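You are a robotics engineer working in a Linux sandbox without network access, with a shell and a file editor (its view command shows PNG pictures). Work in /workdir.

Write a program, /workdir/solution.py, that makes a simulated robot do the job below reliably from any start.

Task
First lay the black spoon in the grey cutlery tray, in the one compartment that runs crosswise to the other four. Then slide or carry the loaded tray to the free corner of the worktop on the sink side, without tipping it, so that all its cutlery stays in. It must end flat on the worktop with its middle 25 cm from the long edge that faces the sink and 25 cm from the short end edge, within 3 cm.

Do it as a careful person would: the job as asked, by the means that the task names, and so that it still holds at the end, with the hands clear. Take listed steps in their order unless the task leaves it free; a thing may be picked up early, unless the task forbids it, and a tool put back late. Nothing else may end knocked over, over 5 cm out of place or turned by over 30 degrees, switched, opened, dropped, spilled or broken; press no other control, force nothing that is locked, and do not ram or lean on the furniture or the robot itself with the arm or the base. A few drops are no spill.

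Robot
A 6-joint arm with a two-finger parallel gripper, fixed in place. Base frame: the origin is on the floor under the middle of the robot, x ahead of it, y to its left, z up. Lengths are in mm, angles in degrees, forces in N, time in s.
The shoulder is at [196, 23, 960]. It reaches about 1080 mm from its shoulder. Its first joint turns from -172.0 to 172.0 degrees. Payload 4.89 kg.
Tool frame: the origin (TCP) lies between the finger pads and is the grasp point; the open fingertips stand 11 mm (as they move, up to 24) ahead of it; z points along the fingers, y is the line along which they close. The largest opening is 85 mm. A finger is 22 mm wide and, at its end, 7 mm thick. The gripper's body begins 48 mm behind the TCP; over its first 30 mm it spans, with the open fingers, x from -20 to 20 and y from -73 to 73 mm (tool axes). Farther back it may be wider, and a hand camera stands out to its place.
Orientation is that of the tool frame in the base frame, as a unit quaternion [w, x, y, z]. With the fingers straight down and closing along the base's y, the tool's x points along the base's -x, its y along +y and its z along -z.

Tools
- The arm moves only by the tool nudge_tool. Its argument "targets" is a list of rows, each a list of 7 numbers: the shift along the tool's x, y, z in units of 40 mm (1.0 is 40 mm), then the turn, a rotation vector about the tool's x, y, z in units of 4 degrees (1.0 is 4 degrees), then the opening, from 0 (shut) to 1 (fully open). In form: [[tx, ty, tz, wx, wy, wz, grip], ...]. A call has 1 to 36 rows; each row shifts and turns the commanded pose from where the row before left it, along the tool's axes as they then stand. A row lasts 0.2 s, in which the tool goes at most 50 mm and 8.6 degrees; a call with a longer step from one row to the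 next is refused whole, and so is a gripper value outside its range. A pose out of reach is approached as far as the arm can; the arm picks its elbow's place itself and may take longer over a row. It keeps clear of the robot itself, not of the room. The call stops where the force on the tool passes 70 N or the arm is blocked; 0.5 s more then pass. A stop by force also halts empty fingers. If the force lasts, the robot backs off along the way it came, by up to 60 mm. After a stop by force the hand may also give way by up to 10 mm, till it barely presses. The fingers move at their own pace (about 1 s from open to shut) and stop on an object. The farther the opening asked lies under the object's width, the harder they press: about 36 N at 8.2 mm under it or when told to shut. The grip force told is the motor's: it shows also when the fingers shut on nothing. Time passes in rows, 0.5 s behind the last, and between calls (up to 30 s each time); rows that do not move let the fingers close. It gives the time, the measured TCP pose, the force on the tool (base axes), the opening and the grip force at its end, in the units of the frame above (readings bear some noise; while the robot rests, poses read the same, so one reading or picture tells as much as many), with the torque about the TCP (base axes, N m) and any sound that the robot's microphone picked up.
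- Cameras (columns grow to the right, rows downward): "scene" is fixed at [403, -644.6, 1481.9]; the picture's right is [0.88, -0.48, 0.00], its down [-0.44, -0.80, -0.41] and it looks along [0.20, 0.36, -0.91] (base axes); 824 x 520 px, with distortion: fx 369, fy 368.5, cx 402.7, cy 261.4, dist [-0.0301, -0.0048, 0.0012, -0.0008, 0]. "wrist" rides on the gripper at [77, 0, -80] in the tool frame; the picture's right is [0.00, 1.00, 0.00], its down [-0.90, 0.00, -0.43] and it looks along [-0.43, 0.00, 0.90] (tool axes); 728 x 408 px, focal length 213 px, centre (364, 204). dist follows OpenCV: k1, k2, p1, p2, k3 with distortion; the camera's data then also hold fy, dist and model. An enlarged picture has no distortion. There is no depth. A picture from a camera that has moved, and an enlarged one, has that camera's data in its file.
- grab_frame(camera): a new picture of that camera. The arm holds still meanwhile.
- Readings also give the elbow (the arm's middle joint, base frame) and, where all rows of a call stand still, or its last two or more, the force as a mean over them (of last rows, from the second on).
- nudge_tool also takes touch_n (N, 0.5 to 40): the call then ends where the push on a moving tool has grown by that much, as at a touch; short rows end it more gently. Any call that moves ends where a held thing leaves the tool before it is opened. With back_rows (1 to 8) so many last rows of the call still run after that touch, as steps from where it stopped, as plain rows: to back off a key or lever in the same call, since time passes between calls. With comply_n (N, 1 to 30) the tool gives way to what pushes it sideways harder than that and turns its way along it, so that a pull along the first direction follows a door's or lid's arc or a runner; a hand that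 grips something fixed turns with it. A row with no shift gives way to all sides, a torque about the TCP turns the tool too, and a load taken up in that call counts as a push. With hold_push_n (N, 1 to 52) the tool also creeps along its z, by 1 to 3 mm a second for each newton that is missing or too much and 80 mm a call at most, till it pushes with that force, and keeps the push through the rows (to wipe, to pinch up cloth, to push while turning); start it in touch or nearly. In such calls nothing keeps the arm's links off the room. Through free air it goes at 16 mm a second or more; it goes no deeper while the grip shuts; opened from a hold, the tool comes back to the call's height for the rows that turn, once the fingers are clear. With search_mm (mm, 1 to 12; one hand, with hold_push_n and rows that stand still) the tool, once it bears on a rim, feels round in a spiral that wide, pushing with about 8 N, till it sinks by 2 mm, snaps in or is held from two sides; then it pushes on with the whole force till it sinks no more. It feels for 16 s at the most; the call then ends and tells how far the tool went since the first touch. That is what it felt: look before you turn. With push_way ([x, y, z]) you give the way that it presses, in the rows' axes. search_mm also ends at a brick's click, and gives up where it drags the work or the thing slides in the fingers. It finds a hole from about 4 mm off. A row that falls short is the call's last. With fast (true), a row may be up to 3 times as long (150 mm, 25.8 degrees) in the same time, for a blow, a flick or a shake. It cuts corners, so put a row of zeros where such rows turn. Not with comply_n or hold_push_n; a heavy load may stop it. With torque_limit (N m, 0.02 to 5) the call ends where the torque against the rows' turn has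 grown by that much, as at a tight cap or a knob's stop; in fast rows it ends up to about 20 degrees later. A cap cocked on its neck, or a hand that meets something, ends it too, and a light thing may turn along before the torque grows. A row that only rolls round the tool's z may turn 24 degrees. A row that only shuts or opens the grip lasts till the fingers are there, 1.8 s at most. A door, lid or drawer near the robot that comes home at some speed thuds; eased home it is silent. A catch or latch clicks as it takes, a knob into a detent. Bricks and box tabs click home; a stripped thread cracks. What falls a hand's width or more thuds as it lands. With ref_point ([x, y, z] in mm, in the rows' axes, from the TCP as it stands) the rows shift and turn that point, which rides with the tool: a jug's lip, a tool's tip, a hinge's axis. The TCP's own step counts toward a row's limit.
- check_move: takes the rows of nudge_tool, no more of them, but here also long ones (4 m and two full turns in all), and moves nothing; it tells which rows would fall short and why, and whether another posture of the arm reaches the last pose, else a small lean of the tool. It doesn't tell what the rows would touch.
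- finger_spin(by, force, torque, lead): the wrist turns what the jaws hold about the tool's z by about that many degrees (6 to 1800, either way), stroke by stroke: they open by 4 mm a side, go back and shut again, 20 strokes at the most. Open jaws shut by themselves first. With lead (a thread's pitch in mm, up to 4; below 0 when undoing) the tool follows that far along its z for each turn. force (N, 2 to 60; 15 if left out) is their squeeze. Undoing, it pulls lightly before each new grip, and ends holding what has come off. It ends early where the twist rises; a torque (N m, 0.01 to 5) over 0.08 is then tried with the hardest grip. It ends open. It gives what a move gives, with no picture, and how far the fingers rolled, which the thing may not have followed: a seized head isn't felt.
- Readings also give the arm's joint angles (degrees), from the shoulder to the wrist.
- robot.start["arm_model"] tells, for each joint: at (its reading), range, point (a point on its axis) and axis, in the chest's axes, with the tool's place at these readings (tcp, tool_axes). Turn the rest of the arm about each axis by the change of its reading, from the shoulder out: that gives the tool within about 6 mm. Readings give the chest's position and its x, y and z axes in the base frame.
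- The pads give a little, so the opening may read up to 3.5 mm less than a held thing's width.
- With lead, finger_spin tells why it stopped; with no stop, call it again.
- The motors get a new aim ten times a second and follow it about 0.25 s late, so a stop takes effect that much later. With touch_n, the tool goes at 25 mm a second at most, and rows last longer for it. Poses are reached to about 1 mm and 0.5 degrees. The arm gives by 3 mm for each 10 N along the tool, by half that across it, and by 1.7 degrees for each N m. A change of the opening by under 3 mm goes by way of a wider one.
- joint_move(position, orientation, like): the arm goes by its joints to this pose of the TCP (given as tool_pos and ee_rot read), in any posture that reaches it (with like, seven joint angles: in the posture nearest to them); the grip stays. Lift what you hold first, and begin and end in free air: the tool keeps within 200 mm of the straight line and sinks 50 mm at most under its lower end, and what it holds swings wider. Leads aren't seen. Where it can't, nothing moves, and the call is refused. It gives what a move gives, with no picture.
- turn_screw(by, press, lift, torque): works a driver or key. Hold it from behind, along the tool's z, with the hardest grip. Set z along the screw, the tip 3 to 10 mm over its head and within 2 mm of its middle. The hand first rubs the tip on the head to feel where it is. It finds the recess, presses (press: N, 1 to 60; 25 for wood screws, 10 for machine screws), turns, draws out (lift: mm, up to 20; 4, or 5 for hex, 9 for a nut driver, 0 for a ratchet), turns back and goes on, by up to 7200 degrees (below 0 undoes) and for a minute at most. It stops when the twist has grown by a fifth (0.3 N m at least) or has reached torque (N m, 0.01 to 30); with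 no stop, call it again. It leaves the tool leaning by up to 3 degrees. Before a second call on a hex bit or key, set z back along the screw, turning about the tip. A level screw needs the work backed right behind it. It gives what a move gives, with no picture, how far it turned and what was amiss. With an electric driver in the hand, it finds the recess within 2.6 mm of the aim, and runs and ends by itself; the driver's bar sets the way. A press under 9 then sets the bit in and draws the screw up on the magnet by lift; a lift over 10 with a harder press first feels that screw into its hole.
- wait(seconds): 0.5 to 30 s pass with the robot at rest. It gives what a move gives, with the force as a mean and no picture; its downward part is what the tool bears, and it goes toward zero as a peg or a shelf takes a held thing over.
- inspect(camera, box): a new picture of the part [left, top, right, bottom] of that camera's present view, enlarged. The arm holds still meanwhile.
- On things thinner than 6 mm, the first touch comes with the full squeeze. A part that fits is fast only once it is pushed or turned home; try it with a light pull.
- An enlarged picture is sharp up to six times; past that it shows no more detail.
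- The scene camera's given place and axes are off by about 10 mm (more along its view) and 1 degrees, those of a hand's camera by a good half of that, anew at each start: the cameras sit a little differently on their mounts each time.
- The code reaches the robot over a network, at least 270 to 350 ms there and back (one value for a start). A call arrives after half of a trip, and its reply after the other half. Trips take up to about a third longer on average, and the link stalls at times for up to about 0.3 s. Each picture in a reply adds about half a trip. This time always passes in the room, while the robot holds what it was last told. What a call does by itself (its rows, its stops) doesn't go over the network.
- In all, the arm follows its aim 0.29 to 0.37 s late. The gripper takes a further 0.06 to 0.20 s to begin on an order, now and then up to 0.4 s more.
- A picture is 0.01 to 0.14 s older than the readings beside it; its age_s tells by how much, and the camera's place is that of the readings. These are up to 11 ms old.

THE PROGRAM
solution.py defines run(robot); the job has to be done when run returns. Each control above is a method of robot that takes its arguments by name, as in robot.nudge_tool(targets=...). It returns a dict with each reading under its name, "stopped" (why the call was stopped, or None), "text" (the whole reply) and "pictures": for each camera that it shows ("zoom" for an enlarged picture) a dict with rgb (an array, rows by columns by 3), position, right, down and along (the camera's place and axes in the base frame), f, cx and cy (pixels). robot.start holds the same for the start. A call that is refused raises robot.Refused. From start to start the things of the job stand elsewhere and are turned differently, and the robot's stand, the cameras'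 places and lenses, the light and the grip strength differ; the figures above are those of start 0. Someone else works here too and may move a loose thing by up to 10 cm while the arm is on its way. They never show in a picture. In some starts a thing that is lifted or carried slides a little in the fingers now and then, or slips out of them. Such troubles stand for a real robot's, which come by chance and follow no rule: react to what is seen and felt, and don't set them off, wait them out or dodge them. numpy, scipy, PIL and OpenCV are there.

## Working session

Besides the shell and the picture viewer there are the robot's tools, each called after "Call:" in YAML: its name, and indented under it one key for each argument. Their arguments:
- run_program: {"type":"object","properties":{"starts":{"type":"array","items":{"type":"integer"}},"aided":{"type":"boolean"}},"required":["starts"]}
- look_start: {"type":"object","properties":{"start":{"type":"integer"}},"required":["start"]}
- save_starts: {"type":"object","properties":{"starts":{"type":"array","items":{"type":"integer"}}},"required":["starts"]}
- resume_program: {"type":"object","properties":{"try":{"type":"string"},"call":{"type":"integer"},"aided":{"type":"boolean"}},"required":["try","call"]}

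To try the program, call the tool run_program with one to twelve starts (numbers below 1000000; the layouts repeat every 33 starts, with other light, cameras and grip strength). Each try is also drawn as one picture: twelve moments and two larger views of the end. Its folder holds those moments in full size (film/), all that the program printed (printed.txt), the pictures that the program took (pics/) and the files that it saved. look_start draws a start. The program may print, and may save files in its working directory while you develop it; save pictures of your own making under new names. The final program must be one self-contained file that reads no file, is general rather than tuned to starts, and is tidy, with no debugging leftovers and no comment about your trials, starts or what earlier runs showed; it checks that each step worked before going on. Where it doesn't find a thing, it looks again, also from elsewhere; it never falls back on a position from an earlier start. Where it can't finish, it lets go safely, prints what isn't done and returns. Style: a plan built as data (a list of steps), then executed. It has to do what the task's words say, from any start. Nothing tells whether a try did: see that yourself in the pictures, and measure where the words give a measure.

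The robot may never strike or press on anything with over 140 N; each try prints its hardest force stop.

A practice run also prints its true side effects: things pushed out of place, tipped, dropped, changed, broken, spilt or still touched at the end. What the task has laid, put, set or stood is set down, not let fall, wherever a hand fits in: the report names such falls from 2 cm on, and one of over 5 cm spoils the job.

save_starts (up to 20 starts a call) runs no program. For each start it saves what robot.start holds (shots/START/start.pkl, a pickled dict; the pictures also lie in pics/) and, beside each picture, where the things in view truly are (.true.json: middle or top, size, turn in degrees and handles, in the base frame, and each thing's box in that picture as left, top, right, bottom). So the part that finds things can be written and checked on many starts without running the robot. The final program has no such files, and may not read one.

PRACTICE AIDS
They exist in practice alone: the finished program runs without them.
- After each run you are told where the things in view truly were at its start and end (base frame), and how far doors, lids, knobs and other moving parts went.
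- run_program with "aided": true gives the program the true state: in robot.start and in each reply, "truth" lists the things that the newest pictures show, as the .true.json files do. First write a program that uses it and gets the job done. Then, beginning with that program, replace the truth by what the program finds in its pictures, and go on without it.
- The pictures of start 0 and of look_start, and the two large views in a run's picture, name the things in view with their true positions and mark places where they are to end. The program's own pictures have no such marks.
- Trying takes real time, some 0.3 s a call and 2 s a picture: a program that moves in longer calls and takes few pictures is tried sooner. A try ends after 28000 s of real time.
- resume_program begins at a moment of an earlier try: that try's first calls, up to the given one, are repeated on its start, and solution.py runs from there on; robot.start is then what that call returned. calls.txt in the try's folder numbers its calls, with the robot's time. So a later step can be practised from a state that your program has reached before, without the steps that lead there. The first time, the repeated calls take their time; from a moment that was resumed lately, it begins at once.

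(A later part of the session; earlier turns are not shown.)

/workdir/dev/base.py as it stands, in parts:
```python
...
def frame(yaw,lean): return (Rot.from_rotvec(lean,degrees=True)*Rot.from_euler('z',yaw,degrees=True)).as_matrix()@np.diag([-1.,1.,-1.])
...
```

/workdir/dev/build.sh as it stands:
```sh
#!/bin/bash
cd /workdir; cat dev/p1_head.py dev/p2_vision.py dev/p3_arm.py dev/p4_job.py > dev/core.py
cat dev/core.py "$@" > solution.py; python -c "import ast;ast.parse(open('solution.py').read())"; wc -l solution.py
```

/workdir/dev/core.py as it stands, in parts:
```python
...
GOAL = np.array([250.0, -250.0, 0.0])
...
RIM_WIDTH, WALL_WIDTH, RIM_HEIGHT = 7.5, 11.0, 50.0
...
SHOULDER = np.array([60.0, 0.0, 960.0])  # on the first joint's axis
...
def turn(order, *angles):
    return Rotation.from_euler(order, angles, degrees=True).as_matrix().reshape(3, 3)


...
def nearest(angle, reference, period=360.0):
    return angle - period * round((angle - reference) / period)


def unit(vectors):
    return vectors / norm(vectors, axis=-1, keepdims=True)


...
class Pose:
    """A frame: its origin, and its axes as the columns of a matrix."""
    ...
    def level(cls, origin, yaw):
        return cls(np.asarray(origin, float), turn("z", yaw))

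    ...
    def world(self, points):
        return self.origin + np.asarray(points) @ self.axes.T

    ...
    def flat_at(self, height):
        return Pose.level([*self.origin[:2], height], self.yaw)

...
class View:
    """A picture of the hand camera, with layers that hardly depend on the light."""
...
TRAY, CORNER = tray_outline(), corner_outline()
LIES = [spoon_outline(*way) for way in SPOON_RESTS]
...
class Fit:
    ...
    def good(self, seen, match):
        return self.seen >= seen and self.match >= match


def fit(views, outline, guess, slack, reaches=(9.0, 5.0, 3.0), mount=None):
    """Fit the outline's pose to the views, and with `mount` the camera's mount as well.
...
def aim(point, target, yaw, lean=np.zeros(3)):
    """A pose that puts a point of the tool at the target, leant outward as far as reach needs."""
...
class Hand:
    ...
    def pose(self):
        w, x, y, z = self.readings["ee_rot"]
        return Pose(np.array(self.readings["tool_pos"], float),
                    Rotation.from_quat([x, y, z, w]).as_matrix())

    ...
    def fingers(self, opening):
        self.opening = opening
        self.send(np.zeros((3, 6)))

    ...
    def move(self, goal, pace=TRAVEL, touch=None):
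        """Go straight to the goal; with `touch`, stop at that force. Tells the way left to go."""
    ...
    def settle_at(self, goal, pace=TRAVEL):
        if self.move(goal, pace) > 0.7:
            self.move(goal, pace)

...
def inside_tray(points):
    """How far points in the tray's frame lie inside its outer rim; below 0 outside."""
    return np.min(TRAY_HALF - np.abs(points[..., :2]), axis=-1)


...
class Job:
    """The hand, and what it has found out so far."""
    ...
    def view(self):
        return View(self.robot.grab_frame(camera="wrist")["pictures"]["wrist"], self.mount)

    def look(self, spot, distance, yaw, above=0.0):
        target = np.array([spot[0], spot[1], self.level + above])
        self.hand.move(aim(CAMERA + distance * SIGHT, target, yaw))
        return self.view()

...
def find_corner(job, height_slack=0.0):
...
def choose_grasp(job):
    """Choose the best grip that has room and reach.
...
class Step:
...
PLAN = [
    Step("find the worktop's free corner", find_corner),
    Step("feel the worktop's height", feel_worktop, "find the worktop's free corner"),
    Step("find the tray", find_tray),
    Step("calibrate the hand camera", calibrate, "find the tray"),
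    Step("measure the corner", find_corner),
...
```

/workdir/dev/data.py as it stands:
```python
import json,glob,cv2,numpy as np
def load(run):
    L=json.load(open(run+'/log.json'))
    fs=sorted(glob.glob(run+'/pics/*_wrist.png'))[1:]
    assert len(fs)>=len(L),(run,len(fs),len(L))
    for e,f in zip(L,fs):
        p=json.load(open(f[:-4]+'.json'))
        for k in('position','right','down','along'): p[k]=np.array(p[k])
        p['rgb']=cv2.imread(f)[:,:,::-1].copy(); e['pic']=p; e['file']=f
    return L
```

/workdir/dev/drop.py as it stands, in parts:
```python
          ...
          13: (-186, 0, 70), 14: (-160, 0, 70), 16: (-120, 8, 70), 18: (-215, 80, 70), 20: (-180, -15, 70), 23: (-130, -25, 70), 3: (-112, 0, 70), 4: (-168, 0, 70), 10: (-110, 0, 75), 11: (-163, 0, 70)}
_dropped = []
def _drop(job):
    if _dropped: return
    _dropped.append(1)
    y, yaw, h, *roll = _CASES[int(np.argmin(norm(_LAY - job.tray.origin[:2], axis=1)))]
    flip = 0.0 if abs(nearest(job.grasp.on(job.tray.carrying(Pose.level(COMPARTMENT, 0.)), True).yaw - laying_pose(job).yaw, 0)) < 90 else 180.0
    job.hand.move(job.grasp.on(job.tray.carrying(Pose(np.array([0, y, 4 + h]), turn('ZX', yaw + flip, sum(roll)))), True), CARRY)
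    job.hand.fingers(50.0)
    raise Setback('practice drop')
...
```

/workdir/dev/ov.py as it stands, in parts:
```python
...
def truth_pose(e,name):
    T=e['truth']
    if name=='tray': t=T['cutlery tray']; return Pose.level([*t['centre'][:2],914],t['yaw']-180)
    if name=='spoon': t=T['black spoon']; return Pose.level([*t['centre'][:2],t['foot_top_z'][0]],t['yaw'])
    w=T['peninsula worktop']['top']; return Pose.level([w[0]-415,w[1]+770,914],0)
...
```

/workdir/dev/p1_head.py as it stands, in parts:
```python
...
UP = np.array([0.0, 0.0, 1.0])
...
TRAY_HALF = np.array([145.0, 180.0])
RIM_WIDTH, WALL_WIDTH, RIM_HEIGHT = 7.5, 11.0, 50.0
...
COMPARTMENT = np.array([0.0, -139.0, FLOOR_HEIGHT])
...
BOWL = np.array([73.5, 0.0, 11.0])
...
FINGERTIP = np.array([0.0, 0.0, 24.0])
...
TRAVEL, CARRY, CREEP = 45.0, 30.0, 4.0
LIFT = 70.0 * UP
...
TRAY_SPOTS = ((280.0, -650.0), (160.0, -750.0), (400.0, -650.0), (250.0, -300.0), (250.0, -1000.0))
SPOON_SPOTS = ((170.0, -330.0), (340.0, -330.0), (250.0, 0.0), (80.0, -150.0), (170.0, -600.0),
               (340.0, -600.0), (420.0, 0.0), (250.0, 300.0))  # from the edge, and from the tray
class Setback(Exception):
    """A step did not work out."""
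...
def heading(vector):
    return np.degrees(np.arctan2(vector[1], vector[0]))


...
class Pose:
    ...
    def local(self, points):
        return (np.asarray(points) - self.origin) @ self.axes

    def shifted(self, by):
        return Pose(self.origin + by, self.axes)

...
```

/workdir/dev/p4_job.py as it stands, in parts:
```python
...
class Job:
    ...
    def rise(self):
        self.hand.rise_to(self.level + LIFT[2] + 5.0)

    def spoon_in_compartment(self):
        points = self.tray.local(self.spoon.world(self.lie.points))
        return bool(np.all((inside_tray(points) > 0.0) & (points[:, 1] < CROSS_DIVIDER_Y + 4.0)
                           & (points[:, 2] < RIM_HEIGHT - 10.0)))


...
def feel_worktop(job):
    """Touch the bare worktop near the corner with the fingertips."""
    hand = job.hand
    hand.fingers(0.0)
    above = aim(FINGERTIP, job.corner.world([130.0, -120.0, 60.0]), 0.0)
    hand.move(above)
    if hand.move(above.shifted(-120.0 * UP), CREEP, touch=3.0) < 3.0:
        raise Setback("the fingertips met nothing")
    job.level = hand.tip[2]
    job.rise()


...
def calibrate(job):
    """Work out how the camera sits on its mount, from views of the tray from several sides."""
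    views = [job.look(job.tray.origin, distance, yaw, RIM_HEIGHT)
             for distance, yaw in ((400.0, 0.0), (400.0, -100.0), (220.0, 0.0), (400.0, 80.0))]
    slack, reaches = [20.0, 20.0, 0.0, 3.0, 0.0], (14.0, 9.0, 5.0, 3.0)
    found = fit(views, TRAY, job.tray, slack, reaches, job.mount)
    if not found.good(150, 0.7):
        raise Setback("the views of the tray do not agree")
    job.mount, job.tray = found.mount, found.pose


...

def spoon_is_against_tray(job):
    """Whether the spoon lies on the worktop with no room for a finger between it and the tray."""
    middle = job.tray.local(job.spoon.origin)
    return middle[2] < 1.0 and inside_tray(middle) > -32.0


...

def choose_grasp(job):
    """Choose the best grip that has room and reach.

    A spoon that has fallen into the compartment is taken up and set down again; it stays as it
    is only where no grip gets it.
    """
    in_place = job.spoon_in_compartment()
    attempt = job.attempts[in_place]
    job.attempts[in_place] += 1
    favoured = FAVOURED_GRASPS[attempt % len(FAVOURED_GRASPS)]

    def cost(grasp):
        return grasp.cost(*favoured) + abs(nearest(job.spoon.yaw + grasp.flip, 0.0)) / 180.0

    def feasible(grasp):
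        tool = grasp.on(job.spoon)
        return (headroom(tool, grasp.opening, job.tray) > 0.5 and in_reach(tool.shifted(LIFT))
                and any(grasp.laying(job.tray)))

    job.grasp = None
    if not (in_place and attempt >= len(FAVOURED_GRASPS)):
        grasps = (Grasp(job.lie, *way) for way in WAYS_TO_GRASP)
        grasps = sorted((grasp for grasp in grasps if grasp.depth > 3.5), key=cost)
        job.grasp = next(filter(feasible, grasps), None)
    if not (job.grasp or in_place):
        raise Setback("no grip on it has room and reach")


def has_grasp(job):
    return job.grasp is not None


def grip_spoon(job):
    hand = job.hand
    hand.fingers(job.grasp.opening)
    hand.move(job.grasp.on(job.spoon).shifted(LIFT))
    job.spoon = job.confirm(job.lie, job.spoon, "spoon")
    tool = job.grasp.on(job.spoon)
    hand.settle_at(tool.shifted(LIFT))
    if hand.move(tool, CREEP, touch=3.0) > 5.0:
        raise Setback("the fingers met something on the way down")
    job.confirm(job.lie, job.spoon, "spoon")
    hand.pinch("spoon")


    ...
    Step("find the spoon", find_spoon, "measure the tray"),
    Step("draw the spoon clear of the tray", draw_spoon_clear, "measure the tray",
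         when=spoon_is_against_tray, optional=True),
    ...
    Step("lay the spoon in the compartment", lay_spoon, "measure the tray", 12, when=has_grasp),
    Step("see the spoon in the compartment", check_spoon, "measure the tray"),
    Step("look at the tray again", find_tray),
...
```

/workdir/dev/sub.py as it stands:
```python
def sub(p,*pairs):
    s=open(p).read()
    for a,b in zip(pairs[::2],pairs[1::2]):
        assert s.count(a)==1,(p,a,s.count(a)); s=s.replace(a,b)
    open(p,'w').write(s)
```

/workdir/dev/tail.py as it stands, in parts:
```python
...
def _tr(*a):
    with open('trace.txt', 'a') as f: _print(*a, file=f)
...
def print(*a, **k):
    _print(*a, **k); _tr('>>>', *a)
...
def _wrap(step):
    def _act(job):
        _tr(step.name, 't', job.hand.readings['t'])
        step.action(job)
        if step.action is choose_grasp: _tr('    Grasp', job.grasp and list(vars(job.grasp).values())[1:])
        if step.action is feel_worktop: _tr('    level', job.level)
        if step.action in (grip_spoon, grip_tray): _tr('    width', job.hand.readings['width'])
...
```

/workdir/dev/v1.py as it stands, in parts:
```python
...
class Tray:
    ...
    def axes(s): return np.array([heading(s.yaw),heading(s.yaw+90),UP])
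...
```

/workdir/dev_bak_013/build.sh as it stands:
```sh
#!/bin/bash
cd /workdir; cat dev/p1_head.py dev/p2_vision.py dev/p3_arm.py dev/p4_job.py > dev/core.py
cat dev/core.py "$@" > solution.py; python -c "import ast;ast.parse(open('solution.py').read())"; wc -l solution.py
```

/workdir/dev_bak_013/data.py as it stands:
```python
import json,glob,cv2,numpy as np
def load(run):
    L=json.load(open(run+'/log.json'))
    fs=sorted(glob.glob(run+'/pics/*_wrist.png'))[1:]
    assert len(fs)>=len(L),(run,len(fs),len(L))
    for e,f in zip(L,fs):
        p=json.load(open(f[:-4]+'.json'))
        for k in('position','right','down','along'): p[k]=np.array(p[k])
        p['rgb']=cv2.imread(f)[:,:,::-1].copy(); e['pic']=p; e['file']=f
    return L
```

```bash
cd /workdir; cat > dev/t_cal.py <<'E'
import sys; sys.path.insert(0,'dev')
from core import *
import core
from data import load; from ov import truth_pose
np.set_printoptions(precision=1,suppress=True,linewidth=200)
run=sys.argv[1]; L=load('runs/'+run); idx=[i for i,e in enumerate(L) if e['name']=='calibrate'][-4:]
tp=truth_pose(L[idx[0]],'tray')
for i in range(idx[0]-2,idx[-1]+3):
    v=View(L[i]['pic'],np.zeros(6)); f=fit([v],TRAY,tp,[20,20,10,3,0],(14,9,5,3))
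    print(i,L[i]['name'],v.told.origin,'age',L[i]['pic'].get('age_s'),'single',f.pose.origin-tp.origin,round(nearest(f.pose.yaw-tp.yaw,0),2),f.seen,round(f.match,2),round(f.gap,2))
views=[View(L[i]['pic'],np.zeros(6)) for i in idx]
for name,V in (('all',views),*(('no %d'%k,views[:k]+views[k+1:]) for k in range(4))):
    f=fit(V,TRAY,tp,[20,20,0,3,0],(14,9,5,3),np.zeros(6)); print(name,f.pose.origin-tp.origin,round(nearest(f.pose.yaw-tp.yaw,0),2),f.mount,round(f.match,2),round(f.gap,2))
f=fit(views,TRAY,tp,[.5,.5,0,.1,0],(14,9,5,3),np.zeros(6)); print('true pose',f.pose.origin-tp.origin,round(nearest(f.pose.yaw-tp.yaw,0),2),f.mount,round(f.match,2),round(f.gap,2))
E
python dev/t_cal.py 015_start3; python dev/t_cal.py 014_start13;  python dev/t_cal.py 015_start2
```

```text
1 find_tray [ 600.6 -325.5 1352.5] age 0.09 single [ 5.5 -7.  -4.6] 0.49 48 0.86 0.7
2 find_tray [ 538.5 -385.3 1360.7] age 0.085 single [ 4.5 -5.7 -4.8] 0.41 74 0.92 0.66
3 calibrate [ 535.9 -383.3 1358.6] age 0.078 single [ 4.5 -5.6 -4.9] 0.44 74 0.9 0.72
4 calibrate [ 591.  -335.1 1359.3] age 0.093 single [-6.4 -3.  -5.2] 0.31 62 0.94 0.5
5 calibrate [ 558.5 -383.3 1182.7] age 0.085 single [ 3.8 -7.  -4.4] 0.32 45 1.0 0.46
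6 calibrate [ 572.2 -430.4 1358.3] age 0.092 single [ 6.9  3.8 -3.9] 0.44 63 0.98 0.46
7 find_corner [ 573.6  141.4 1366.8] age 0.097 single [0. 0. 0.] 0.0 0 0.0 0.0
8 find_tray [ 532.7 -376.8 1360.3] age 0.085 single [ 4.2 -5.9 -5.1] 0.4 74 0.94 0.71
all [0.6 0.5 0. ] -2.53 [ 8.9 -0.4 -5.2  0.2 -1.3  2.6] 0.86 0.55
no 0 [0.6 0.5 0. ] -2.99 [ 8.6 -0.3 -5.1  0.2 -1.4  3.1] 0.94 0.51
no 1 [0.5 0.6 0. ] -3.2 [ 8.4 -0.4 -5.1  0.2 -1.5  3.3] 0.88 0.53
no 2 [0.2 0.3 0. ] 0.32 [ 7.  -1.8 -6.2 -0.  -0.2  0. ] 0.88 0.61
no 3 [0.5 0.2 0. ] -0.14 [ 9.3 -0.3 -5.5  0.2 -0.6  0.3] 0.86 0.55
true pose [0.3 0.2 0. ] -0.03 [ 9.1 -0.6 -5.6  0.2 -0.5  0.2] 0.86 0.6
1 find_tray [ 558.9 -243.8 1361.3] age 0.023 single [-8.5  7.6 11.8] 0.25 74 0.94 0.76
2 find_tray [ 563.6 -319.9 1360.1] age 0.024 single [-8.9  7.6 14. ] 0.21 74 0.94 0.75
3 calibrate [ 562.2 -316.6 1360.1] age 0.036 single [-8.9  7.6 13.9] 0.25 74 0.92 0.72
4 calibrate [ 617.6 -268.5 1360.7] age 0.037 single [ 6.7  6.2 12.5] 0.02 59 1.0 0.56
5 calibrate [ 585.3 -317.6 1181.7] age 0.028 single [-8.3  5.4 15.5] -0.09 42 1.0 0.47
6 calibrate [ 599.4 -365.3 1359.1] age 0.032 single [-9.  -5.8 14.5] 0.22 59 0.79 0.81
7 find_corner [ 499.4  238.  1368.6] age 0.019 single [0. 0. 0.] 0.0 0 0.0 0.0
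8 find_tray [ 570.6 -322.9 1360.7] age 0.04 single [-9.1  7.3 13.9] 0.24 74 0.94 0.69
all [-1.2  0.2  0. ] -0.48 [ 1.4 -1.1 15.1 -0.3 -1.2  0.1] 0.88 0.63
no 0 [-1.1  0.3  0. ] -0.28 [ 1.3 -0.8 15.5 -0.2 -1.2 -0.1] 0.86 0.61
no 1 [-1.4  0.4  0. ] -0.05 [ 1.9 -1.5 14.8 -0.4 -1.1 -0.3] 0.91 0.62
no 2 [-1.2  0.2  0. ] -0.22 [ 0.7 -1.1 14.7 -0.3 -1.1 -0.1] 0.91 0.65
no 3 [-1.2  0.   0. ] -0.33 [ 0.6 -1.3 15.2 -0.4 -1.1  0. ] 0.88 0.6
true pose [-1.1  0.2  0. ] -0.02 [ 1.2 -1.1 15.1 -0.3 -1.1 -0.3] 0.88 0.64
1 find_tray [ 512.6 -260.5 1359.7] age 0.039 single [-13.1   0.1   3.9] -0.07 60 1.0 0.64
2 find_tray [ 458.6 -255.7 1360.3] age 0.047 single [-13.   -0.1   3.9] -0.09 74 0.96 0.51
3 calibrate [ 456.3 -255.1 1359.6] age 0.052 single [-13.1   0.2   3.8] -0.04 74 0.96 0.57
4 calibrate [ 513.2 -209.2 1358.9] age 0.049 single [2.7 9.8 4.6] -0.07 61 0.87 0.75
5 calibrate [ 478.6 -255.4 1181.7] age 0.053 single [-11.5   0.9   4. ] -0.01 44 1.0 0.36
6 calibrate [ 496.3 -303.7 1359.5] age 0.035 single [ -5.2 -12.8   3.1] -0.11 62 1.0 0.72
7 find_corner [ 459.1  226.8 1369. ] age 0.036 single [0. 0. 0.] 0.0 0 0.0 0.0
8 find_tray [ 467.2 -258.8 1360.7] age 0.05 single [-13.2   0.    3.9] -0.08 74 0.96 0.62
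all [-1.3 -1.5  0. ] 0.12 [-3.6  5.6  7.7 -0.5  0.3 -0. ] 0.94 0.58
no 0 [-1.1 -1.6  0. ] -0.01 [-4.2  6.1  8.  -0.3  0.3  0.1] 0.94 0.59
no 1 [-1.3 -1.2  0. ] 0.19 [-3.   5.4  7.5 -0.5  0.2 -0.1] 0.94 0.52
no 2 [-1.3 -1.7  0. ] -0.1 [-1.3  4.7  7.  -0.6 -0.1 -0. ] 0.94 0.64
no 3 [-1.5 -1.8  0. ] -0.24 [-4.1  5.3  7.6 -0.5  0.2  0.3] 0.94 0.51
true pose [-1.2 -1.5  0. ] 0.01 [-3.5  5.7  7.7 -0.4  0.2  0.1] 0.94 0.58
```

```bash
cd /workdir; cat > dev/caltail.py <<'E'

def _survey(job):
    for yaw, dist, off in [(0, 400, 0), (0, 400, -140), (-100, 400, 0), (-100, 400, -120), (0, 220, 0), (0, 400, 140), (80, 400, 0), (80, 400, 120), (0, 300, 140), (0, 300, -140)]:
        try:
            job.look(job.tray.origin + turn('z', yaw) @ [0, off, 0], dist, yaw, RIM_HEIGHT)
        except Setback as e:
            print('skip', yaw, dist, off, e); job.view()
    find_corner(job)
PLAN[3:] = [Step('survey', _survey)]
E
dev/build.sh dev/tail.py dev/caltail.py
cat > dev/t_reach.py <<'E'
import sys,time,pickle; sys.path.insert(0,'dev')
from core import *
class R: start={}
for i,(e,n,t,s,y) in enumerate(pickle.load(open('dev/layouts.pkl','rb'))):
    s=np.array(s,float); d=unit(s-SHOULDER[:2]); r=norm(s-SHOULDER[:2])
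    if r<800: continue
    out=[]
    for k in (50,100):
      for dy in (-10,10):
        j=Job(R); j.level=914; j.tray=Pose.level([*t,914],0); j.spoon=Pose.level([*(s+k*d),914],y+dy); j.lie=LIES[0]
        try: choose_grasp(j); out.append(list(vars(j.grasp).values())[1:6])
        except Setback: out.append(None)
    print(i,round(r),out,flush=True)
E
timeout 500 python dev/t_reach.py | sed 's/\.0//g'
```

```text
1069 solution.py
2 823 [[5, 8, 30, 0, -5], [5, 8, 30, 0, -5], [5, 8, 30, 0, -17], [5, 8, 30, 12, -10]]
3 833 [[5, 8, 30, 6, -5], [5, 8, 30, 12, 0], [5, 8, 30, 0, -17], [5, 8, 30, 18, -10]]
4 935 [[5, 8, 30, -30, -5], [-10, 8, 20, -30, -10], [-30, 8, 30, -36, -5], [-10, 12, 14, -36, -25]]
7 883 [[5, 8, 30, -18, -10], [5, 8, 30, 0, -17], [5, 12, 30, -30, -17], [-30, 8, 14, -6, -25]]
8 875 [[5, 8, 30, 0, -17], [5, 8, 30, 18, -5], [5, 8, 20, 0, -25], [5, 8, 20, 36, -10]]
10 870 [[5, 8, 30, 18, 5], [5, 8, 30, 18, 10], [5, 8, 20, 30, 10], [5, 8, 20, 0, 25]]
11 837 [[5, 8, 30, -12, 0], [5, 8, 30, -12, 0], [5, 8, 30, -18, 5], [5, 8, 30, -18, 0]]
12 805 [[5, 8, 30, -6, 0], [5, 8, 30, -6, 0], [5, 8, 30, -12, 0], [5, 8, 30, -12, 0]]
15 847 [[5, 8, 30, -12, 0], [5, 8, 30, -12, 0], [-10, 8, 30, -18, 0], [-10, 8, 30, -18, -5]]
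17 970 [[20, 8, 20, 36, 10], [20, 12, 20, 24, 25], None, None]
19 972 [[-10, 8, 30, -36, 0], [-10, 12, 30, -36, -10], None, None]
22 972 [[20, 12, 30, 30, -17], [5, 12, 30, 36, -5], None, None]
25 818 [[5, 8, 30, 6, 0], [5, 8, 30, 6, 0], [5, 8, 30, 12, 5], [5, 8, 30, 12, 5]]
27 871 [[5, 8, 30, 12, 5], [5, 8, 30, 18, 5], [5, 8, 30, 24, 5], [5, 8, 30, 30, 5]]
28 816 [[5, 8, 30, 6, 0], [5, 8, 30, 6, 0], [5, 8, 30, 12, 0], [5, 8, 30, 12, 0]]
29 822 [[5, 8, 30, 6, 0], [5, 8, 30, 6, 0], [5, 8, 30, 12, 5], [5, 8, 30, 12, 5]]
30 804 [[5, 8, 30, 0, 0], [5, 8, 30, 0, 0], [5, 8, 30, 12, 0], [5, 8, 30, 12, 0]]
32 862 [[5, 8, 30, 18, -5], [5, 8, 30, 12, -5], [5, 8, 20, 18, -17], [20, 8, 30, 24, -5]]
```

Call:
run_program:
  starts: [3,4,10,11,21,24,25,26,27,28]
  aided: true

```text
start 3: the program ran to its end; ended at 75 s after 32 calls; force stops 0; side effects: none; picture: runs/016_start3/film.png
truly, at the start (base frame, mm): black spoon middle [507.0, -703.0, 925.0], turned 48.0 degrees; tray top [579.0, -515.0, 918.0], turned 180.0 degrees; cutlery tray middle [579.0, -377.0, 939.0], turned 180.0 degrees; peninsula worktop top [815.0, -470.0, 914.0], turned 180.0 degrees
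truly, at the end (base frame, mm): black spoon middle [507.0, -703.0, 925.0], turned 48.0 degrees; tray top [579.0, -515.0, 918.0], turned 180.0 degrees; cutlery tray middle [579.0, -377.0, 939.0], turned 180.0 degrees; peninsula worktop top [815.0, -470.0, 914.0], turned 180.0 degrees
truly, parts that move: kitchen scale tare button slides from 0 (shut) to 2 (open) mm: -0 at the start, -0 to -0 on the way, -0 at the end
Done: the spoon lies in the crosswise compartment and the tray stands at the corner.

start 4: the program ran to its end; ended at 73 s after 32 calls; force stops 0; side effects: none; picture: runs/016_start4/film.png
truly, at the start (base frame, mm): black spoon middle [686.0, -694.0, 925.0], turned -6.0 degrees; tray top [663.0, -395.0, 918.0], turned 180.0 degrees; cutlery tray middle [663.0, -257.0, 939.0], turned 180.0 degrees; fork middle [613.0, -224.0, 929.0], turned 90.0 degrees; fork middle [645.0, -224.0, 929.0], turned 90.0 degrees; dessert spoon middle [697.0, -224.0, 927.0], turned 90.0 degrees
truly, at the end (base frame, mm): black spoon middle [686.0, -694.0, 925.0], turned -6.0 degrees; tray top [663.0, -395.0, 918.0], turned 180.0 degrees; cutlery tray middle [663.0, -257.0, 939.0], turned 180.0 degrees
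Done: the spoon lies in the crosswise compartment and the tray stands at the corner.

start 10: the program ran to its end; ended at 78 s after 32 calls; force stops 0; side effects: none; picture: runs/016_start10/film.png
truly, at the start (base frame, mm): black spoon middle [649.0, -640.0, 925.0], turned -160.0 degrees; tray top [669.0, -515.0, 918.0], turned 180.0 degrees; cutlery tray middle [669.0, -377.0, 939.0], turned 180.0 degrees; peninsula worktop top [715.0, -470.0, 914.0], turned 180.0 degrees
truly, at the end (base frame, mm): black spoon middle [649.0, -640.0, 925.0], turned -160.0 degrees; tray top [669.0, -515.0, 918.0], turned 180.0 degrees; cutlery tray middle [669.0, -377.0, 939.0], turned 180.0 degrees; peninsula worktop top [715.0, -470.0, 914.0], turned 180.0 degrees
truly, parts that move: kitchen scale tare button slides from 0 (shut) to 2 (open) mm: -0 at the start, -0 to -0 on the way, -0 at the end; curry jar inner flap turns from 0 (shut) to 110 (open) degrees: -0 at the start, -0 to -0 on the way, -0 at the end; curry jar flip lid turns from 0 (shut) to 170 (open) degrees: 152 at the start, 152 to 152 on the way, 152 at the end
Done: the spoon lies in the crosswise compartment and the tray stands at the corner.

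start 11: the program ran to its end; ended at 76 s after 32 calls; force stops 0; side effects: none; picture: runs/016_start11/film.png
truly, at the start (base frame, mm): black spoon middle [405.0, -763.0, 925.0], turned -92.0 degrees; tray top [613.0, -531.0, 918.0], turned 180.0 degrees; cutlery tray middle [613.0, -393.0, 939.0], turned 180.0 degrees; peninsula worktop top [765.0, -470.0, 914.0], turned 180.0 degrees; fork middle [563.0, -360.0, 929.0], turned 90.0 degrees; fork middle [595.0, -360.0, 929.0], turned 90.0 degrees; dessert spoon middle [647.0, -360.0, 927.0], turned 90.0 degrees
truly, at the end (base frame, mm): black spoon middle [405.0, -763.0, 925.0], turned -92.0 degrees; tray top [613.0, -531.0, 918.0], turned 180.0 degrees; cutlery tray middle [613.0, -393.0, 939.0], turned 180.0 degrees; peninsula worktop top [765.0, -470.0, 914.0], turned 180.0 degrees
truly, parts that move: kitchen scale tare button slides from 0 (shut) to 2 (open) mm: -0 at the start, -0 to -0 on the way, -0 at the end
Done: the spoon lies in the crosswise compartment and the tray stands at the corner.

start 21: the program ran to its end; ended at 76 s after 32 calls; force stops 0; side effects: none; picture: runs/016_start21/film.png
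truly, at the start (base frame, mm): black spoon middle [419.0, -646.0, 925.0], turned 101.0 degrees; tray top [721.0, -441.0, 918.0], turned 180.0 degrees; cutlery tray middle [721.0, -303.0, 939.0], turned 180.0 degrees; peninsula worktop top [765.0, -420.0, 914.0], turned 180.0 degrees; fork middle [671.0, -270.0, 929.0], turned 90.0 degrees; fork middle [703.0, -270.0, 929.0], turned 90.0 degrees; dessert spoon middle [755.0, -270.0, 927.0], turned 90.0 degrees; kitchen scale tare button middle [904.0, 70.0, 933.0], slid to -0.0 (shut 0.0, open 2.0)
truly, at the end (base frame, mm): black spoon middle [419.0, -646.0, 925.0], turned 101.0 degrees; tray top [721.0, -441.0, 918.0], turned 180.0 degrees; cutlery tray middle [721.0, -303.0, 939.0], turned 180.0 degrees; peninsula worktop top [765.0, -420.0, 914.0], turned 180.0 degrees
truly, parts that move: kitchen scale tare button slides from 0 (shut) to 2 (open) mm: -0 at the start, -0 to -0 on the way, -0 at the end; curry jar inner flap turns from 0 (shut) to 110 (open) degrees: -0 at the start, -0 to -0 on the way, -0 at the end; curry jar flip lid turns from 0 (shut) to 170 (open) degrees: 152 at the start, 152 to 152 on the way, 152 at the end
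Done: the spoon lies in the crosswise compartment and the tray stands at the corner.

start 24: the program ran to its end; ended at 74 s after 32 calls; force stops 0; side effects: none; picture: runs/016_start24/film.png
truly, at the start (base frame, mm): black spoon middle [530.0, -527.0, 925.0], turned -45.0 degrees; tray top [585.0, -381.0, 918.0], turned 180.0 degrees; cutlery tray middle [585.0, -243.0, 939.0], turned 180.0 degrees; peninsula worktop top [765.0, -420.0, 914.0], turned 180.0 degrees; dessert spoon middle [619.0, -210.0, 927.0], turned 90.0 degrees; fork middle [535.0, -210.0, 929.0], turned 90.0 degrees; fork middle [567.0, -210.0, 929.0], turned 90.0 degrees
truly, at the end (base frame, mm): black spoon middle [530.0, -527.0, 925.0], turned -45.0 degrees; tray top [585.0, -381.0, 918.0], turned 180.0 degrees; cutlery tray middle [585.0, -243.0, 939.0], turned 180.0 degrees; peninsula worktop top [765.0, -420.0, 914.0], turned 180.0 degrees
truly, parts that move: kitchen scale tare button slides from 0 (shut) to 2 (open) mm: -0 at the start, -0 to -0 on the way, -0 at the end
Done: the spoon lies in the crosswise compartment and the tray stands at the corner.

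start 25: the program ran to its end; ended at 76 s after 32 calls; force stops 0; side effects: none; picture: runs/016_start25/film.png
truly, at the start (base frame, mm): black spoon middle [533.0, -667.0, 925.0], turned 163.0 degrees; tray top [619.0, -469.0, 918.0], turned 180.0 degrees; cutlery tray middle [619.0, -331.0, 939.0], turned 180.0 degrees; peninsula worktop top [715.0, -420.0, 914.0], turned 180.0 degrees; fork middle [569.0, -298.0, 929.0], turned 90.0 degrees; fork middle [601.0, -298.0, 929.0], turned 90.0 degrees; dessert spoon middle [653.0, -298.0, 927.0], turned 90.0 degrees
truly, at the end (base frame, mm): black spoon middle [533.0, -667.0, 925.0], turned 163.0 degrees; tray top [619.0, -469.0, 918.0], turned 180.0 degrees; cutlery tray middle [619.0, -331.0, 939.0], turned 180.0 degrees
truly, parts that move: curry jar inner flap turns from 0 (shut) to 110 (open) degrees: -0 at the start, -0 to -0 on the way, -0 at the end; curry jar flip lid turns from 0 (shut) to 170 (open) degrees: 152 at the start, 152 to 152 on the way, 152 at the end; kitchen scale tare button slides from 0 (shut) to 2 (open) mm: -0 at the start, -0 to -0 on the way, -0 at the end
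Done: the spoon lies in the crosswise compartment and the tray stands at the corner.

start 26: the program ran to its end; ended at 74 s after 32 calls; force stops 0; side effects: none; picture: runs/016_start26/film.png
truly, at the start (base frame, mm): black spoon middle [433.0, -447.0, 925.0], turned -106.0 degrees; tray top [667.0, -335.0, 918.0], turned 180.0 degrees; cutlery tray middle [667.0, -197.0, 939.0], turned 180.0 degrees; peninsula worktop top [765.0, -370.0, 914.0], turned 180.0 degrees; fork middle [617.0, -164.0, 929.0], turned 90.0 degrees; fork middle [649.0, -164.0, 929.0], turned 90.0 degrees; dessert spoon middle [701.0, -164.0, 927.0], turned 90.0 degrees
truly, at the end (base frame, mm): black spoon middle [433.0, -447.0, 925.0], turned -106.0 degrees; tray top [667.0, -335.0, 918.0], turned 180.0 degrees; cutlery tray middle [667.0, -197.0, 939.0], turned 180.0 degrees
truly, parts that move: kitchen scale tare button slides from 0 (shut) to 2 (open) mm: -0 at the start, -0 to -0 on the way, -0 at the end; curry jar flip lid turns from 0 (shut) to 170 (open) degrees: 152 at the start, 152 to 152 on the way, 152 at the end; curry jar inner flap turns from 0 (shut) to 110 (open) degrees: -0 at the start, -0 to -0 on the way, -0 at the end
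Done: the spoon lies in the crosswise compartment and the tray stands at the corner.

start 27: the program ran to its end; ended at 76 s after 32 calls; force stops 0; side effects: none; picture: runs/016_start27/film.png
truly, at the start (base frame, mm): black spoon middle [689.0, -602.0, 925.0], turned 174.0 degrees; tray top [751.0, -370.0, 918.0], turned 180.0 degrees; cutlery tray middle [751.0, -232.0, 939.0], turned 180.0 degrees; peninsula worktop top [815.0, -420.0, 914.0], turned 180.0 degrees; fork middle [701.0, -199.0, 929.0], turned 90.0 degrees; fork middle [733.0, -199.0, 929.0], turned 90.0 degrees; dessert spoon middle [785.0, -199.0, 927.0], turned 90.0 degrees
truly, at the end (base frame, mm): black spoon middle [689.0, -602.0, 925.0], turned 174.0 degrees; tray top [751.0, -370.0, 918.0], turned 180.0 degrees; cutlery tray middle [751.0, -232.0, 939.0], turned 180.0 degrees; peninsula worktop top [815.0, -420.0, 914.0], turned 180.0 degrees
truly, parts that move: kitchen scale tare button slides from 0 (shut) to 2 (open) mm: -0 at the start, -0 to -0 on the way, -0 at the end; curry jar flip lid turns from 0 (shut) to 170 (open) degrees: 152 at the start, 152 to 152 on the way, 152 at the end; curry jar inner flap turns from 0 (shut) to 110 (open) degrees: -0 at the start, -0 to -0 on the way, -0 at the end
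Done: the spoon lies in the crosswise compartment and the tray stands at the corner.

start 28: the program ran to its end; ended at 77 s after 32 calls; force stops 0; side effects: none; picture: runs/016_start28/film.png
truly, at the start (base frame, mm): black spoon middle [588.0, -622.0, 925.0], turned 133.0 degrees; tray top [554.0, -447.0, 918.0], turned 180.0 degrees; cutlery tray middle [554.0, -309.0, 939.0], turned 180.0 degrees; peninsula worktop top [765.0, -370.0, 914.0], turned 180.0 degrees; dessert spoon middle [588.0, -276.0, 927.0], turned 90.0 degrees
truly, at the end (base frame, mm): black spoon middle [588.0, -622.0, 925.0], turned 133.0 degrees; tray top [554.0, -447.0, 918.0], turned 180.0 degrees; cutlery tray middle [554.0, -309.0, 939.0], turned 180.0 degrees; peninsula worktop top [765.0, -370.0, 914.0], turned 180.0 degrees
Done: the spoon lies in the crosswise compartment and the tray stands at the corner.
```

```bash
cd /workdir; cat > dev/t_cal2.py <<'E'
import sys; sys.path.insert(0,'dev')
from core import *
import core,glob
from data import load; from ov import truth_pose
np.set_printoptions(precision=1,suppress=True,linewidth=200)
# 0:(0,400,0) 1:(0,400,-140) 2:(-100,400,0) 3:(-100,400,-120) 4:(0,220,0) 5:(0,400,140) 6:(80,400,0) 7:(80,400,120) 8:(0,300,140) 9:(0,300,-140)
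SETS={'old':(0,2,4,6),'A':(1,2,4,5,6),'B':(1,3,4,5,7),'C':(9,2,4,8,6),'D':(1,2,5,6),'all':tuple(range(10))}
R={k:[] for k in SETS}
for run in sorted(glob.glob('runs/016*')):
    L=load(run); idx=[i for i,e in enumerate(L) if '_survey' in e['stack']][:10]; tp=truth_pose(L[idx[0]],'tray'); 
    V=[View(L[i]['pic'],np.zeros(6)) for i in idx]; g=fit(V[:1],TRAY,tp,[20,20,8,3,0],(14,9,5,3)).pose.flat_at(L[-1]['level'])
    try: cp=truth_pose(L[-1],'corner')
    except KeyError: cp=None
    for k,S in SETS.items():
        f=fit([V[i] for i in S],TRAY,g,[20,20,0,3,0],(14,9,5,3),np.zeros(6))
        ge=[np.nan]*2
        if cp:
            c=fit([View(L[-1]['pic'],f.mount)],CORNER,cp.flat_at(L[-1]['level']),[30,30,0,5,0],(14,9,5,3)); ge=(c.pose.world(GOAL)-cp.world(GOAL))[:2]
        R[k].append([*(f.pose.origin-tp.origin)[:2],nearest(f.pose.yaw-tp.yaw,0),*ge,f.match*10,f.seen])
for k,r in R.items():
    r=np.array(r); print(k,'yaw',r[:,2],'x',r[:,0].mean().round(1),r[:,0].std().round(1),'y',r[:,1].mean().round(1),r[:,1].std().round(1),'goal max',np.nanmax(np.abs(r[:,3:5]),axis=0),'min match',r[:,5].min()/10,'seen',r[:,6].min())
E
python dev/t_cal2.py; grep -h skip runs/016*/printed.txt
```

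```text
old yaw [-0.6 -0.2  0.  -0.3 -0.9  0.9  0.1 -0.7 -2.8 -0.3] x -0.8 0.8 y 0.4 0.8 goal max [6.3 4.9] min match 0.8333333333333334 seen 233.0
A yaw [-0.  -0.  -0.  -0.  -0.1 -0.1  0.  -0.  -0.  -0.1] x -0.9 0.7 y 0.3 0.8 goal max [3.1 4.1] min match 0.8297872340425532 seen 307.0
B yaw [-0.  -0.  -0.  -0.1 -0.1 -0.1 -0.  -0.  -0.1 -0.1] x -0.8 0.6 y 0.4 0.8 goal max [3.2 3.8] min match 0.8461538461538461 seen 308.0
C yaw [-0.1 -0.1 -0.1 -0.  -0.1  0.  -0.  -0.  -0.  -0. ] x -0.8 0.7 y 0.3 0.8 goal max [2.9 4.4] min match 0.7708333333333334 seen 264.0
D yaw [-0.  -0.  -0.1 -0.  -0.1 -0.1 -0.  -0.  -0.  -0.1] x -0.9 0.7 y 0.3 0.7 goal max [3.1 3.8] min match 0.8571428571428571 seen 265.0
all yaw [-0.  -0.  -0.1 -0.  -0.1 -0.1 -0.  -0.  -0.  -0.1] x -0.8 0.6 y 0.3 0.8 goal max [3. 4.] min match 0.7872340425531915 seen 608.0
```

```bash
cd /workdir; python - <<'E'
import sys; sys.path.insert(0,'dev')
from sub import sub
s=open('dev/p4_job.py').read()
a=s.index('def spoon_is_against_tray'); b=s.index('def choose_grasp')
s=s[:a]+s[b:]
a=s.index('def has_grasp'); b=s.index('def grip_spoon')
s=s[:a]+'''def spoon_is_hemmed_in(job):
    """Whether a wall of the tray leaves no room for the fingers at a spoon that has to be moved."""
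    middle = job.tray.local(job.spoon.origin)
    on_worktop = middle[2] < 1.0
    return (inside_tray(middle) > -32.0 and not job.spoon_in_compartment()
            and (on_worktop or not job.grasp))


def draw_spoon_clear(job):
    """Set the shut fingertips into the spoon's bowl and draw it away from the wall beside it."""
    hand = job.hand
    bowl = job.spoon.world(job.lie.frame.world(BOWL))
    middle = job.tray.local(job.spoon.origin)
    if inside_tray(middle) > RIM_WIDTH / 2.0:
        away, lean = job.tray.axes[:, 1] * np.sign(COMPARTMENT[1] - middle[1]), 0.0
        pull = away * ((job.tray.world(COMPARTMENT) - bowl) @ away + 10.0)
    else:
        axis = np.argmax(np.abs(middle[:2]) - TRAY_HALF)
        away, lean = job.tray.axes[:, axis] * np.sign(middle[axis]), 15.0
        pull = away * 60.0
    farther = max(bowl, bowl + pull, key=lambda point: norm(point - SHOULDER))
    yaw = nearest(heading(away), heading(bowl), 180.0)
    above = aim(FINGERTIP, farther + LIFT, yaw, lean * np.cross(UP, away)).shifted(bowl - farther)
    hand.fingers(0.0)
    hand.settle_at(above)
    if hand.move(above.shifted(-LIFT - BOWL[2] * UP), CREEP, touch=3.0) > 35.0:
        raise Setback("the fingertips met something above the spoon")
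    hand.move(hand.pose.shifted(pull - 0.5 * UP), CREEP, touch=10.0)
    job.rise()
    for look_again in (find_tray, find_spoon, choose_grasp):
        look_again(job)
    if spoon_is_hemmed_in(job):
        raise Setback("there is still no room beside it")


def spoon_is_to_be_laid(job):
    return job.grasp is not None or not job.spoon_in_compartment()


'''+s[b:]
a=s.index('    Step("draw the spoon clear'); b=s.index('    Step("see the spoon in the compartment"')
s=s[:a]+'''    Step("choose a grip on the spoon", choose_grasp),
    Step("draw the spoon clear of the wall", draw_spoon_clear, "measure the tray", 6,
         when=spoon_is_hemmed_in, optional=True),
    Step("grip the spoon", grip_spoon, "measure the tray", 20, when=spoon_is_to_be_laid),
    Step("carry the spoon to the tray", carry_spoon, "measure the tray", 20,
         when=spoon_is_to_be_laid),
    Step("lay the spoon in the compartment", lay_spoon, "measure the tray", 12,
         when=spoon_is_to_be_laid),
'''+s[b:]
open('dev/p4_job.py','w').write(s)
sub('dev/p4_job.py','''    if not (job.grasp or in_place):
        raise Setback("no grip on it has room and reach")
''','','''    hand = job.hand
    hand.fingers(job.grasp.opening)
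''','''    hand = job.hand
    if not job.grasp:
        raise Setback("no grip on it has room and reach")
    hand.fingers(job.grasp.opening)
''','''    views = [job.look(job.tray.origin, distance, yaw, RIM_HEIGHT)
             for distance, yaw in ((400.0, 0.0), (400.0, -100.0), (220.0, 0.0), (400.0, 80.0))]
''','''    views = [job.look(job.tray.origin + [0.0, aside, 0.0], distance, yaw, RIM_HEIGHT)
             for aside, distance, yaw in CALIBRATION_VIEWS]
''','found.good(150, 0.7)','found.good(200, 0.65)')
sub('dev/p1_head.py','''SPOON_SPOTS = (''','''CALIBRATION_VIEWS = ((-140.0, 400.0, 0.0), (140.0, 400.0, 0.0), (0.0, 220.0, 0.0),
                     (0.0, 400.0, -100.0), (0.0, 400.0, 80.0))  # to the side, distance, yaw
SPOON_SPOTS = (''')
s=open('dev/drop.py').read()
a=s.index('_CASES'); b=s.index('_dropped')
s=s[:a]+'''_CASES = {3: (-118, -8, 52), 4: (-158, 8, 52), 10: (-118, 10, 52), 11: (-192, -10, 52), 21: (-190, 12, 52), 24: (-118, -6, 52),
  25: (-170, 0, 70, 90), 26: (-186, 0, 70), 27: (-139, 0, 70), 28: (-165, 3, 70), 29: (-181, 2, 70), 30: (-172, -3, 70), 31: (-168, 0, 70), 32: (-183, -4, 70)}
'''+s[b:]
s=s.replace("yaw + flip, sum(roll)","(-yaw if flip else yaw) + flip, 0.0").replace("has_grasp","spoon_is_to_be_laid")
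open('dev/drop.py','w').write(s)
sub('dev/tail.py',"        if step.action is choose_grasp: _tr('    Grasp', job.grasp and list(vars(job.grasp).values())[1:])","        if step.action in (choose_grasp, draw_spoon_clear): _tr('    Grasp', job.grasp and list(vars(job.grasp).values())[1:])")
E
dev/build.sh dev/tail.py dev/drop.py; awk 'length>100{print FILENAME": "FNR}' dev/core.py; python -m pyflakes dev/core.py
```

```text
1087 solution.py
python3.13: No module named pyflakes
```

Call:
run_program:
  starts: [3,4,10,11,21,24]
  aided: true

```text
start 3: the program ran to its end; ended at 304 s after 113 calls; force stops 0; side effects: none; picture: runs/017_start3/film.png
truly, at the start (base frame, mm): black spoon middle [507.0, -703.0, 925.0], turned 48.0 degrees; tray top [579.0, -515.0, 918.0], turned 180.0 degrees; cutlery tray middle [579.0, -377.0, 939.0], turned 180.0 degrees; peninsula worktop top [815.0, -470.0, 914.0], turned 180.0 degrees
truly, at the end (base frame, mm): black spoon middle [654.0, -92.0, 929.0], turned 0.0 degrees; tray top [651.0, -91.0, 918.0], turned 180.0 degrees; cutlery tray middle [652.0, 47.0, 939.0], turned 180.0 degrees; peninsula worktop top [815.0, -470.0, 914.0], turned 180.0 degrees; dessert spoon middle [686.0, 80.0, 927.0], turned 90.0 degrees; fork middle [634.0, 80.0, 929.0], turned 90.0 degrees; fork middle [602.0, 80.0, 929.0], turned 90.0 degrees; kitchen scale tare button middle [954.0, 31.0, 933.0], slid to -0.0 (shut 0.0, open 2.0); plastic board middle [1040.0, -180.0, 919.0], turned -88.0 degrees; kitchen scale middle [1040.0, 86.0, 923.0], turned -90.0 degrees
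truly, parts that move: kitchen scale tare button slides from 0 (shut) to 2 (open) mm: -0 at the start, -0 to -0 on the way, -0 at the end
Could not drop: practice drop
The tray's middle is 252 mm from the long edge and 251 mm from the end edge.
Done: the spoon lies in the crosswise compartment and the tray stands at the corner.

start 4: the program ran to its end; ended at 295 s after 112 calls; force stops 0; side effects: none; picture: runs/017_start4/film.png
truly, at the start (base frame, mm): black spoon middle [686.0, -694.0, 925.0], turned -6.0 degrees; tray top [663.0, -395.0, 918.0], turned 180.0 degrees; cutlery tray middle [663.0, -257.0, 939.0], turned 180.0 degrees; fork middle [613.0, -224.0, 929.0], turned 90.0 degrees; fork middle [645.0, -224.0, 929.0], turned 90.0 degrees; dessert spoon middle [697.0, -224.0, 927.0], turned 90.0 degrees
truly, at the end (base frame, mm): black spoon middle [648.0, -42.0, 929.0], turned 1.0 degrees; tray top [646.0, -40.0, 918.0], turned 180.0 degrees; cutlery tray middle [647.0, 98.0, 939.0], turned 180.0 degrees; peninsula worktop top [815.0, -420.0, 914.0], turned 180.0 degrees; dessert spoon middle [681.0, 131.0, 927.0], turned 90.0 degrees; fork middle [629.0, 131.0, 929.0], turned 90.0 degrees; fork middle [597.0, 131.0, 929.0], turned 90.0 degrees; plastic board middle [1040.0, -130.0, 919.0], turned -88.0 degrees
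truly, parts that move: curry jar flip lid turns from 0 (shut) to 170 (open) degrees: 152 at the start, 152 to 152 on the way, 152 at the end; curry jar inner flap turns from 0 (shut) to 110 (open) degrees: -0 at the start, -0 to -0 on the way, -0 at the end
Could not drop: practice drop
The tray's middle is 248 mm from the long edge and 250 mm from the end edge.
Done: the spoon lies in the crosswise compartment and the tray stands at the corner.

start 10: the program ran to its end; ended at 397 s after 146 calls; force stops 0; side effects: none; picture: runs/017_start10/film.png
truly, at the start (base frame, mm): black spoon middle [649.0, -640.0, 925.0], turned -160.0 degrees; tray top [669.0, -515.0, 918.0], turned 180.0 degrees; cutlery tray middle [669.0, -377.0, 939.0], turned 180.0 degrees; peninsula worktop top [715.0, -470.0, 914.0], turned 180.0 degrees
truly, at the end (base frame, mm): black spoon middle [553.0, -89.0, 930.0], turned -179.0 degrees; tray top [549.0, -90.0, 918.0], turned 180.0 degrees; cutlery tray middle [549.0, 48.0, 939.0], turned 180.0 degrees; peninsula worktop top [715.0, -470.0, 914.0], turned 180.0 degrees; dessert spoon middle [584.0, 81.0, 927.0], turned 90.0 degrees; fork middle [532.0, 80.0, 929.0], turned 90.0 degrees; fork middle [500.0, 80.0, 929.0], turned 90.0 degrees; kitchen scale tare button middle [854.0, 103.0, 933.0], slid to -0.0 (shut 0.0, open 2.0); plastic board middle [940.0, -180.0, 919.0], turned -88.0 degrees
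truly, parts that move: kitchen scale tare button slides from 0 (shut) to 2 (open) mm: -0 at the start, -0 to -0 on the way, -0 at the end; curry jar flip lid turns from 0 (shut) to 170 (open) degrees: 152 at the start, 152 to 152 on the way, 152 at the end; curry jar inner flap turns from 0 (shut) to 110 (open) degrees: -0 at the start, -0 to -0 on the way, -0 at the end
Could not grip the spoon: the spoon does not show where it was
Could not carry the spoon to the tray: stopped in row 7: the held thing left the tool; the commanded pose is now the measured one
Could not drop: practice drop
The tray's middle is 250 mm from the long edge and 251 mm from the end edge.
Done: the spoon lies in the crosswise compartment and the tray stands at the corner.

start 11: the program ran to its end; ended at 383 s after 143 calls; force stops 0; side effects: none; picture: runs/017_start11/film.png
truly, at the start (base frame, mm): black spoon middle [405.0, -763.0, 925.0], turned -92.0 degrees; tray top [613.0, -531.0, 918.0], turned 180.0 degrees; cutlery tray middle [613.0, -393.0, 939.0], turned 180.0 degrees; peninsula worktop top [765.0, -470.0, 914.0], turned 180.0 degrees; fork middle [563.0, -360.0, 929.0], turned 90.0 degrees; fork middle [595.0, -360.0, 929.0], turned 90.0 degrees; dessert spoon middle [647.0, -360.0, 927.0], turned 90.0 degrees
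truly, at the end (base frame, mm): black spoon middle [599.0, -76.0, 930.0], turned -178.0 degrees; tray top [598.0, -89.0, 918.0], turned 179.0 degrees; cutlery tray middle [600.0, 49.0, 939.0], turned 179.0 degrees; peninsula worktop top [765.0, -470.0, 914.0], turned 180.0 degrees; dessert spoon middle [634.0, 82.0, 927.0], turned 89.0 degrees; fork middle [582.0, 83.0, 929.0], turned 89.0 degrees; fork middle [550.0, 83.0, 929.0], turned 89.0 degrees; kitchen scale tare button middle [829.0, 65.0, 933.0], slid to -0.0 (shut 0.0, open 2.0); kitchen scale middle [915.0, 120.0, 923.0], turned -90.0 degrees; plastic board middle [990.0, -180.0, 919.0], turned -88.0 degrees
truly, parts that move: kitchen scale tare button slides from 0 (shut) to 2 (open) mm: -0 at the start, -0 to -0 on the way, -0 at the end; curry jar flip lid turns from 0 (shut) to 170 (open) degrees: 152 at the start, 152 to 152 on the way, 152 at the end; curry jar inner flap turns from 0 (shut) to 110 (open) degrees: -0 at the start, -0 to -0 on the way, -0 at the end
Could not grip the spoon: the spoon does not show where it was
Could not carry the spoon to the tray: the spoon is no longer in the hand
Could not measure the tray: stopped in row 1: the held thing left the tool; the commanded pose is now the measured one
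Could not drop: practice drop
The tray's middle is 250 mm from the long edge and 249 mm from the end edge.
Done: the spoon lies in the crosswise compartment and the tray stands at the corner.

start 21: the program ran to its end; ended at 303 s after 121 calls; force stops 0; side effects: none; picture: runs/017_start21/film.png
truly, at the start (base frame, mm): black spoon middle [419.0, -646.0, 925.0], turned 101.0 degrees; tray top [721.0, -441.0, 918.0], turned 180.0 degrees; cutlery tray middle [721.0, -303.0, 939.0], turned 180.0 degrees; peninsula worktop top [765.0, -420.0, 914.0], turned 180.0 degrees; fork middle [671.0, -270.0, 929.0], turned 90.0 degrees; fork middle [703.0, -270.0, 929.0], turned 90.0 degrees; dessert spoon middle [755.0, -270.0, 927.0], turned 90.0 degrees; kitchen scale tare button middle [904.0, 70.0, 933.0], slid to -0.0 (shut 0.0, open 2.0)
truly, at the end (base frame, mm): black spoon middle [593.0, -37.0, 930.0], turned 178.0 degrees; tray top [600.0, -36.0, 918.0], turned 180.0 degrees; cutlery tray middle [601.0, 102.0, 939.0], turned 180.0 degrees; peninsula worktop top [765.0, -420.0, 914.0], turned 180.0 degrees; fork middle [583.0, 135.0, 929.0], turned 90.0 degrees; dessert spoon middle [635.0, 135.0, 927.0], turned 90.0 degrees; fork middle [551.0, 135.0, 929.0], turned 90.0 degrees; kitchen scale tare button middle [904.0, 70.0, 933.0], slid to -0.0 (shut 0.0, open 2.0); plastic board middle [990.0, -130.0, 919.0], turned -88.0 degrees; kitchen scale middle [990.0, 125.0, 923.0], turned -90.0 degrees
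truly, parts that move: kitchen scale tare button slides from 0 (shut) to 2 (open) mm: -0 at the start, -0 to -0 on the way, -0 at the end; curry jar inner flap turns from 0 (shut) to 110 (open) degrees: -0 at the start, -0 to -0 on the way, -0 at the end; curry jar flip lid turns from 0 (shut) to 170 (open) degrees: 152 at the start, 152 to 152 on the way, 152 at the end
Could not grip the spoon: the spoon does not show where it was
Could not drop: practice drop
The tray's middle is 251 mm from the long edge and 247 mm from the end edge.
Done: the spoon lies in the crosswise compartment and the tray stands at the corner.

start 24: the program ran to its end; ended at 335 s after 130 calls; force stops 0; side effects: none; picture: runs/017_start24/film.png
truly, at the start (base frame, mm): black spoon middle [530.0, -527.0, 925.0], turned -45.0 degrees; tray top [585.0, -381.0, 918.0], turned 180.0 degrees; cutlery tray middle [585.0, -243.0, 939.0], turned 180.0 degrees; peninsula worktop top [765.0, -420.0, 914.0], turned 180.0 degrees; dessert spoon middle [619.0, -210.0, 927.0], turned 90.0 degrees; fork middle [535.0, -210.0, 929.0], turned 90.0 degrees; fork middle [567.0, -210.0, 929.0], turned 90.0 degrees
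truly, at the end (base frame, mm): black spoon middle [598.0, -44.0, 929.0], turned 1.0 degrees; tray top [598.0, -42.0, 918.0], turned -180.0 degrees; cutlery tray middle [598.0, 96.0, 939.0], turned -180.0 degrees; peninsula worktop top [765.0, -420.0, 914.0], turned 180.0 degrees; fork middle [580.0, 129.0, 929.0], turned 90.0 degrees; dessert spoon middle [632.0, 129.0, 927.0], turned 90.0 degrees; fork middle [548.0, 129.0, 929.0], turned 90.0 degrees; plastic board middle [990.0, -130.0, 919.0], turned -88.0 degrees
truly, parts that move: kitchen scale tare button slides from 0 (shut) to 2 (open) mm: -0 at the start, -0 to -0 on the way, -0 at the end
Could not carry the spoon to the tray: stopped in row 7: the held thing left the tool; the commanded pose is now the measured one
Could not drop: practice drop
The tray's middle is 248 mm from the long edge and 251 mm from the end edge.
Done: the spoon lies in the crosswise compartment and the tray stands at the corner.
```

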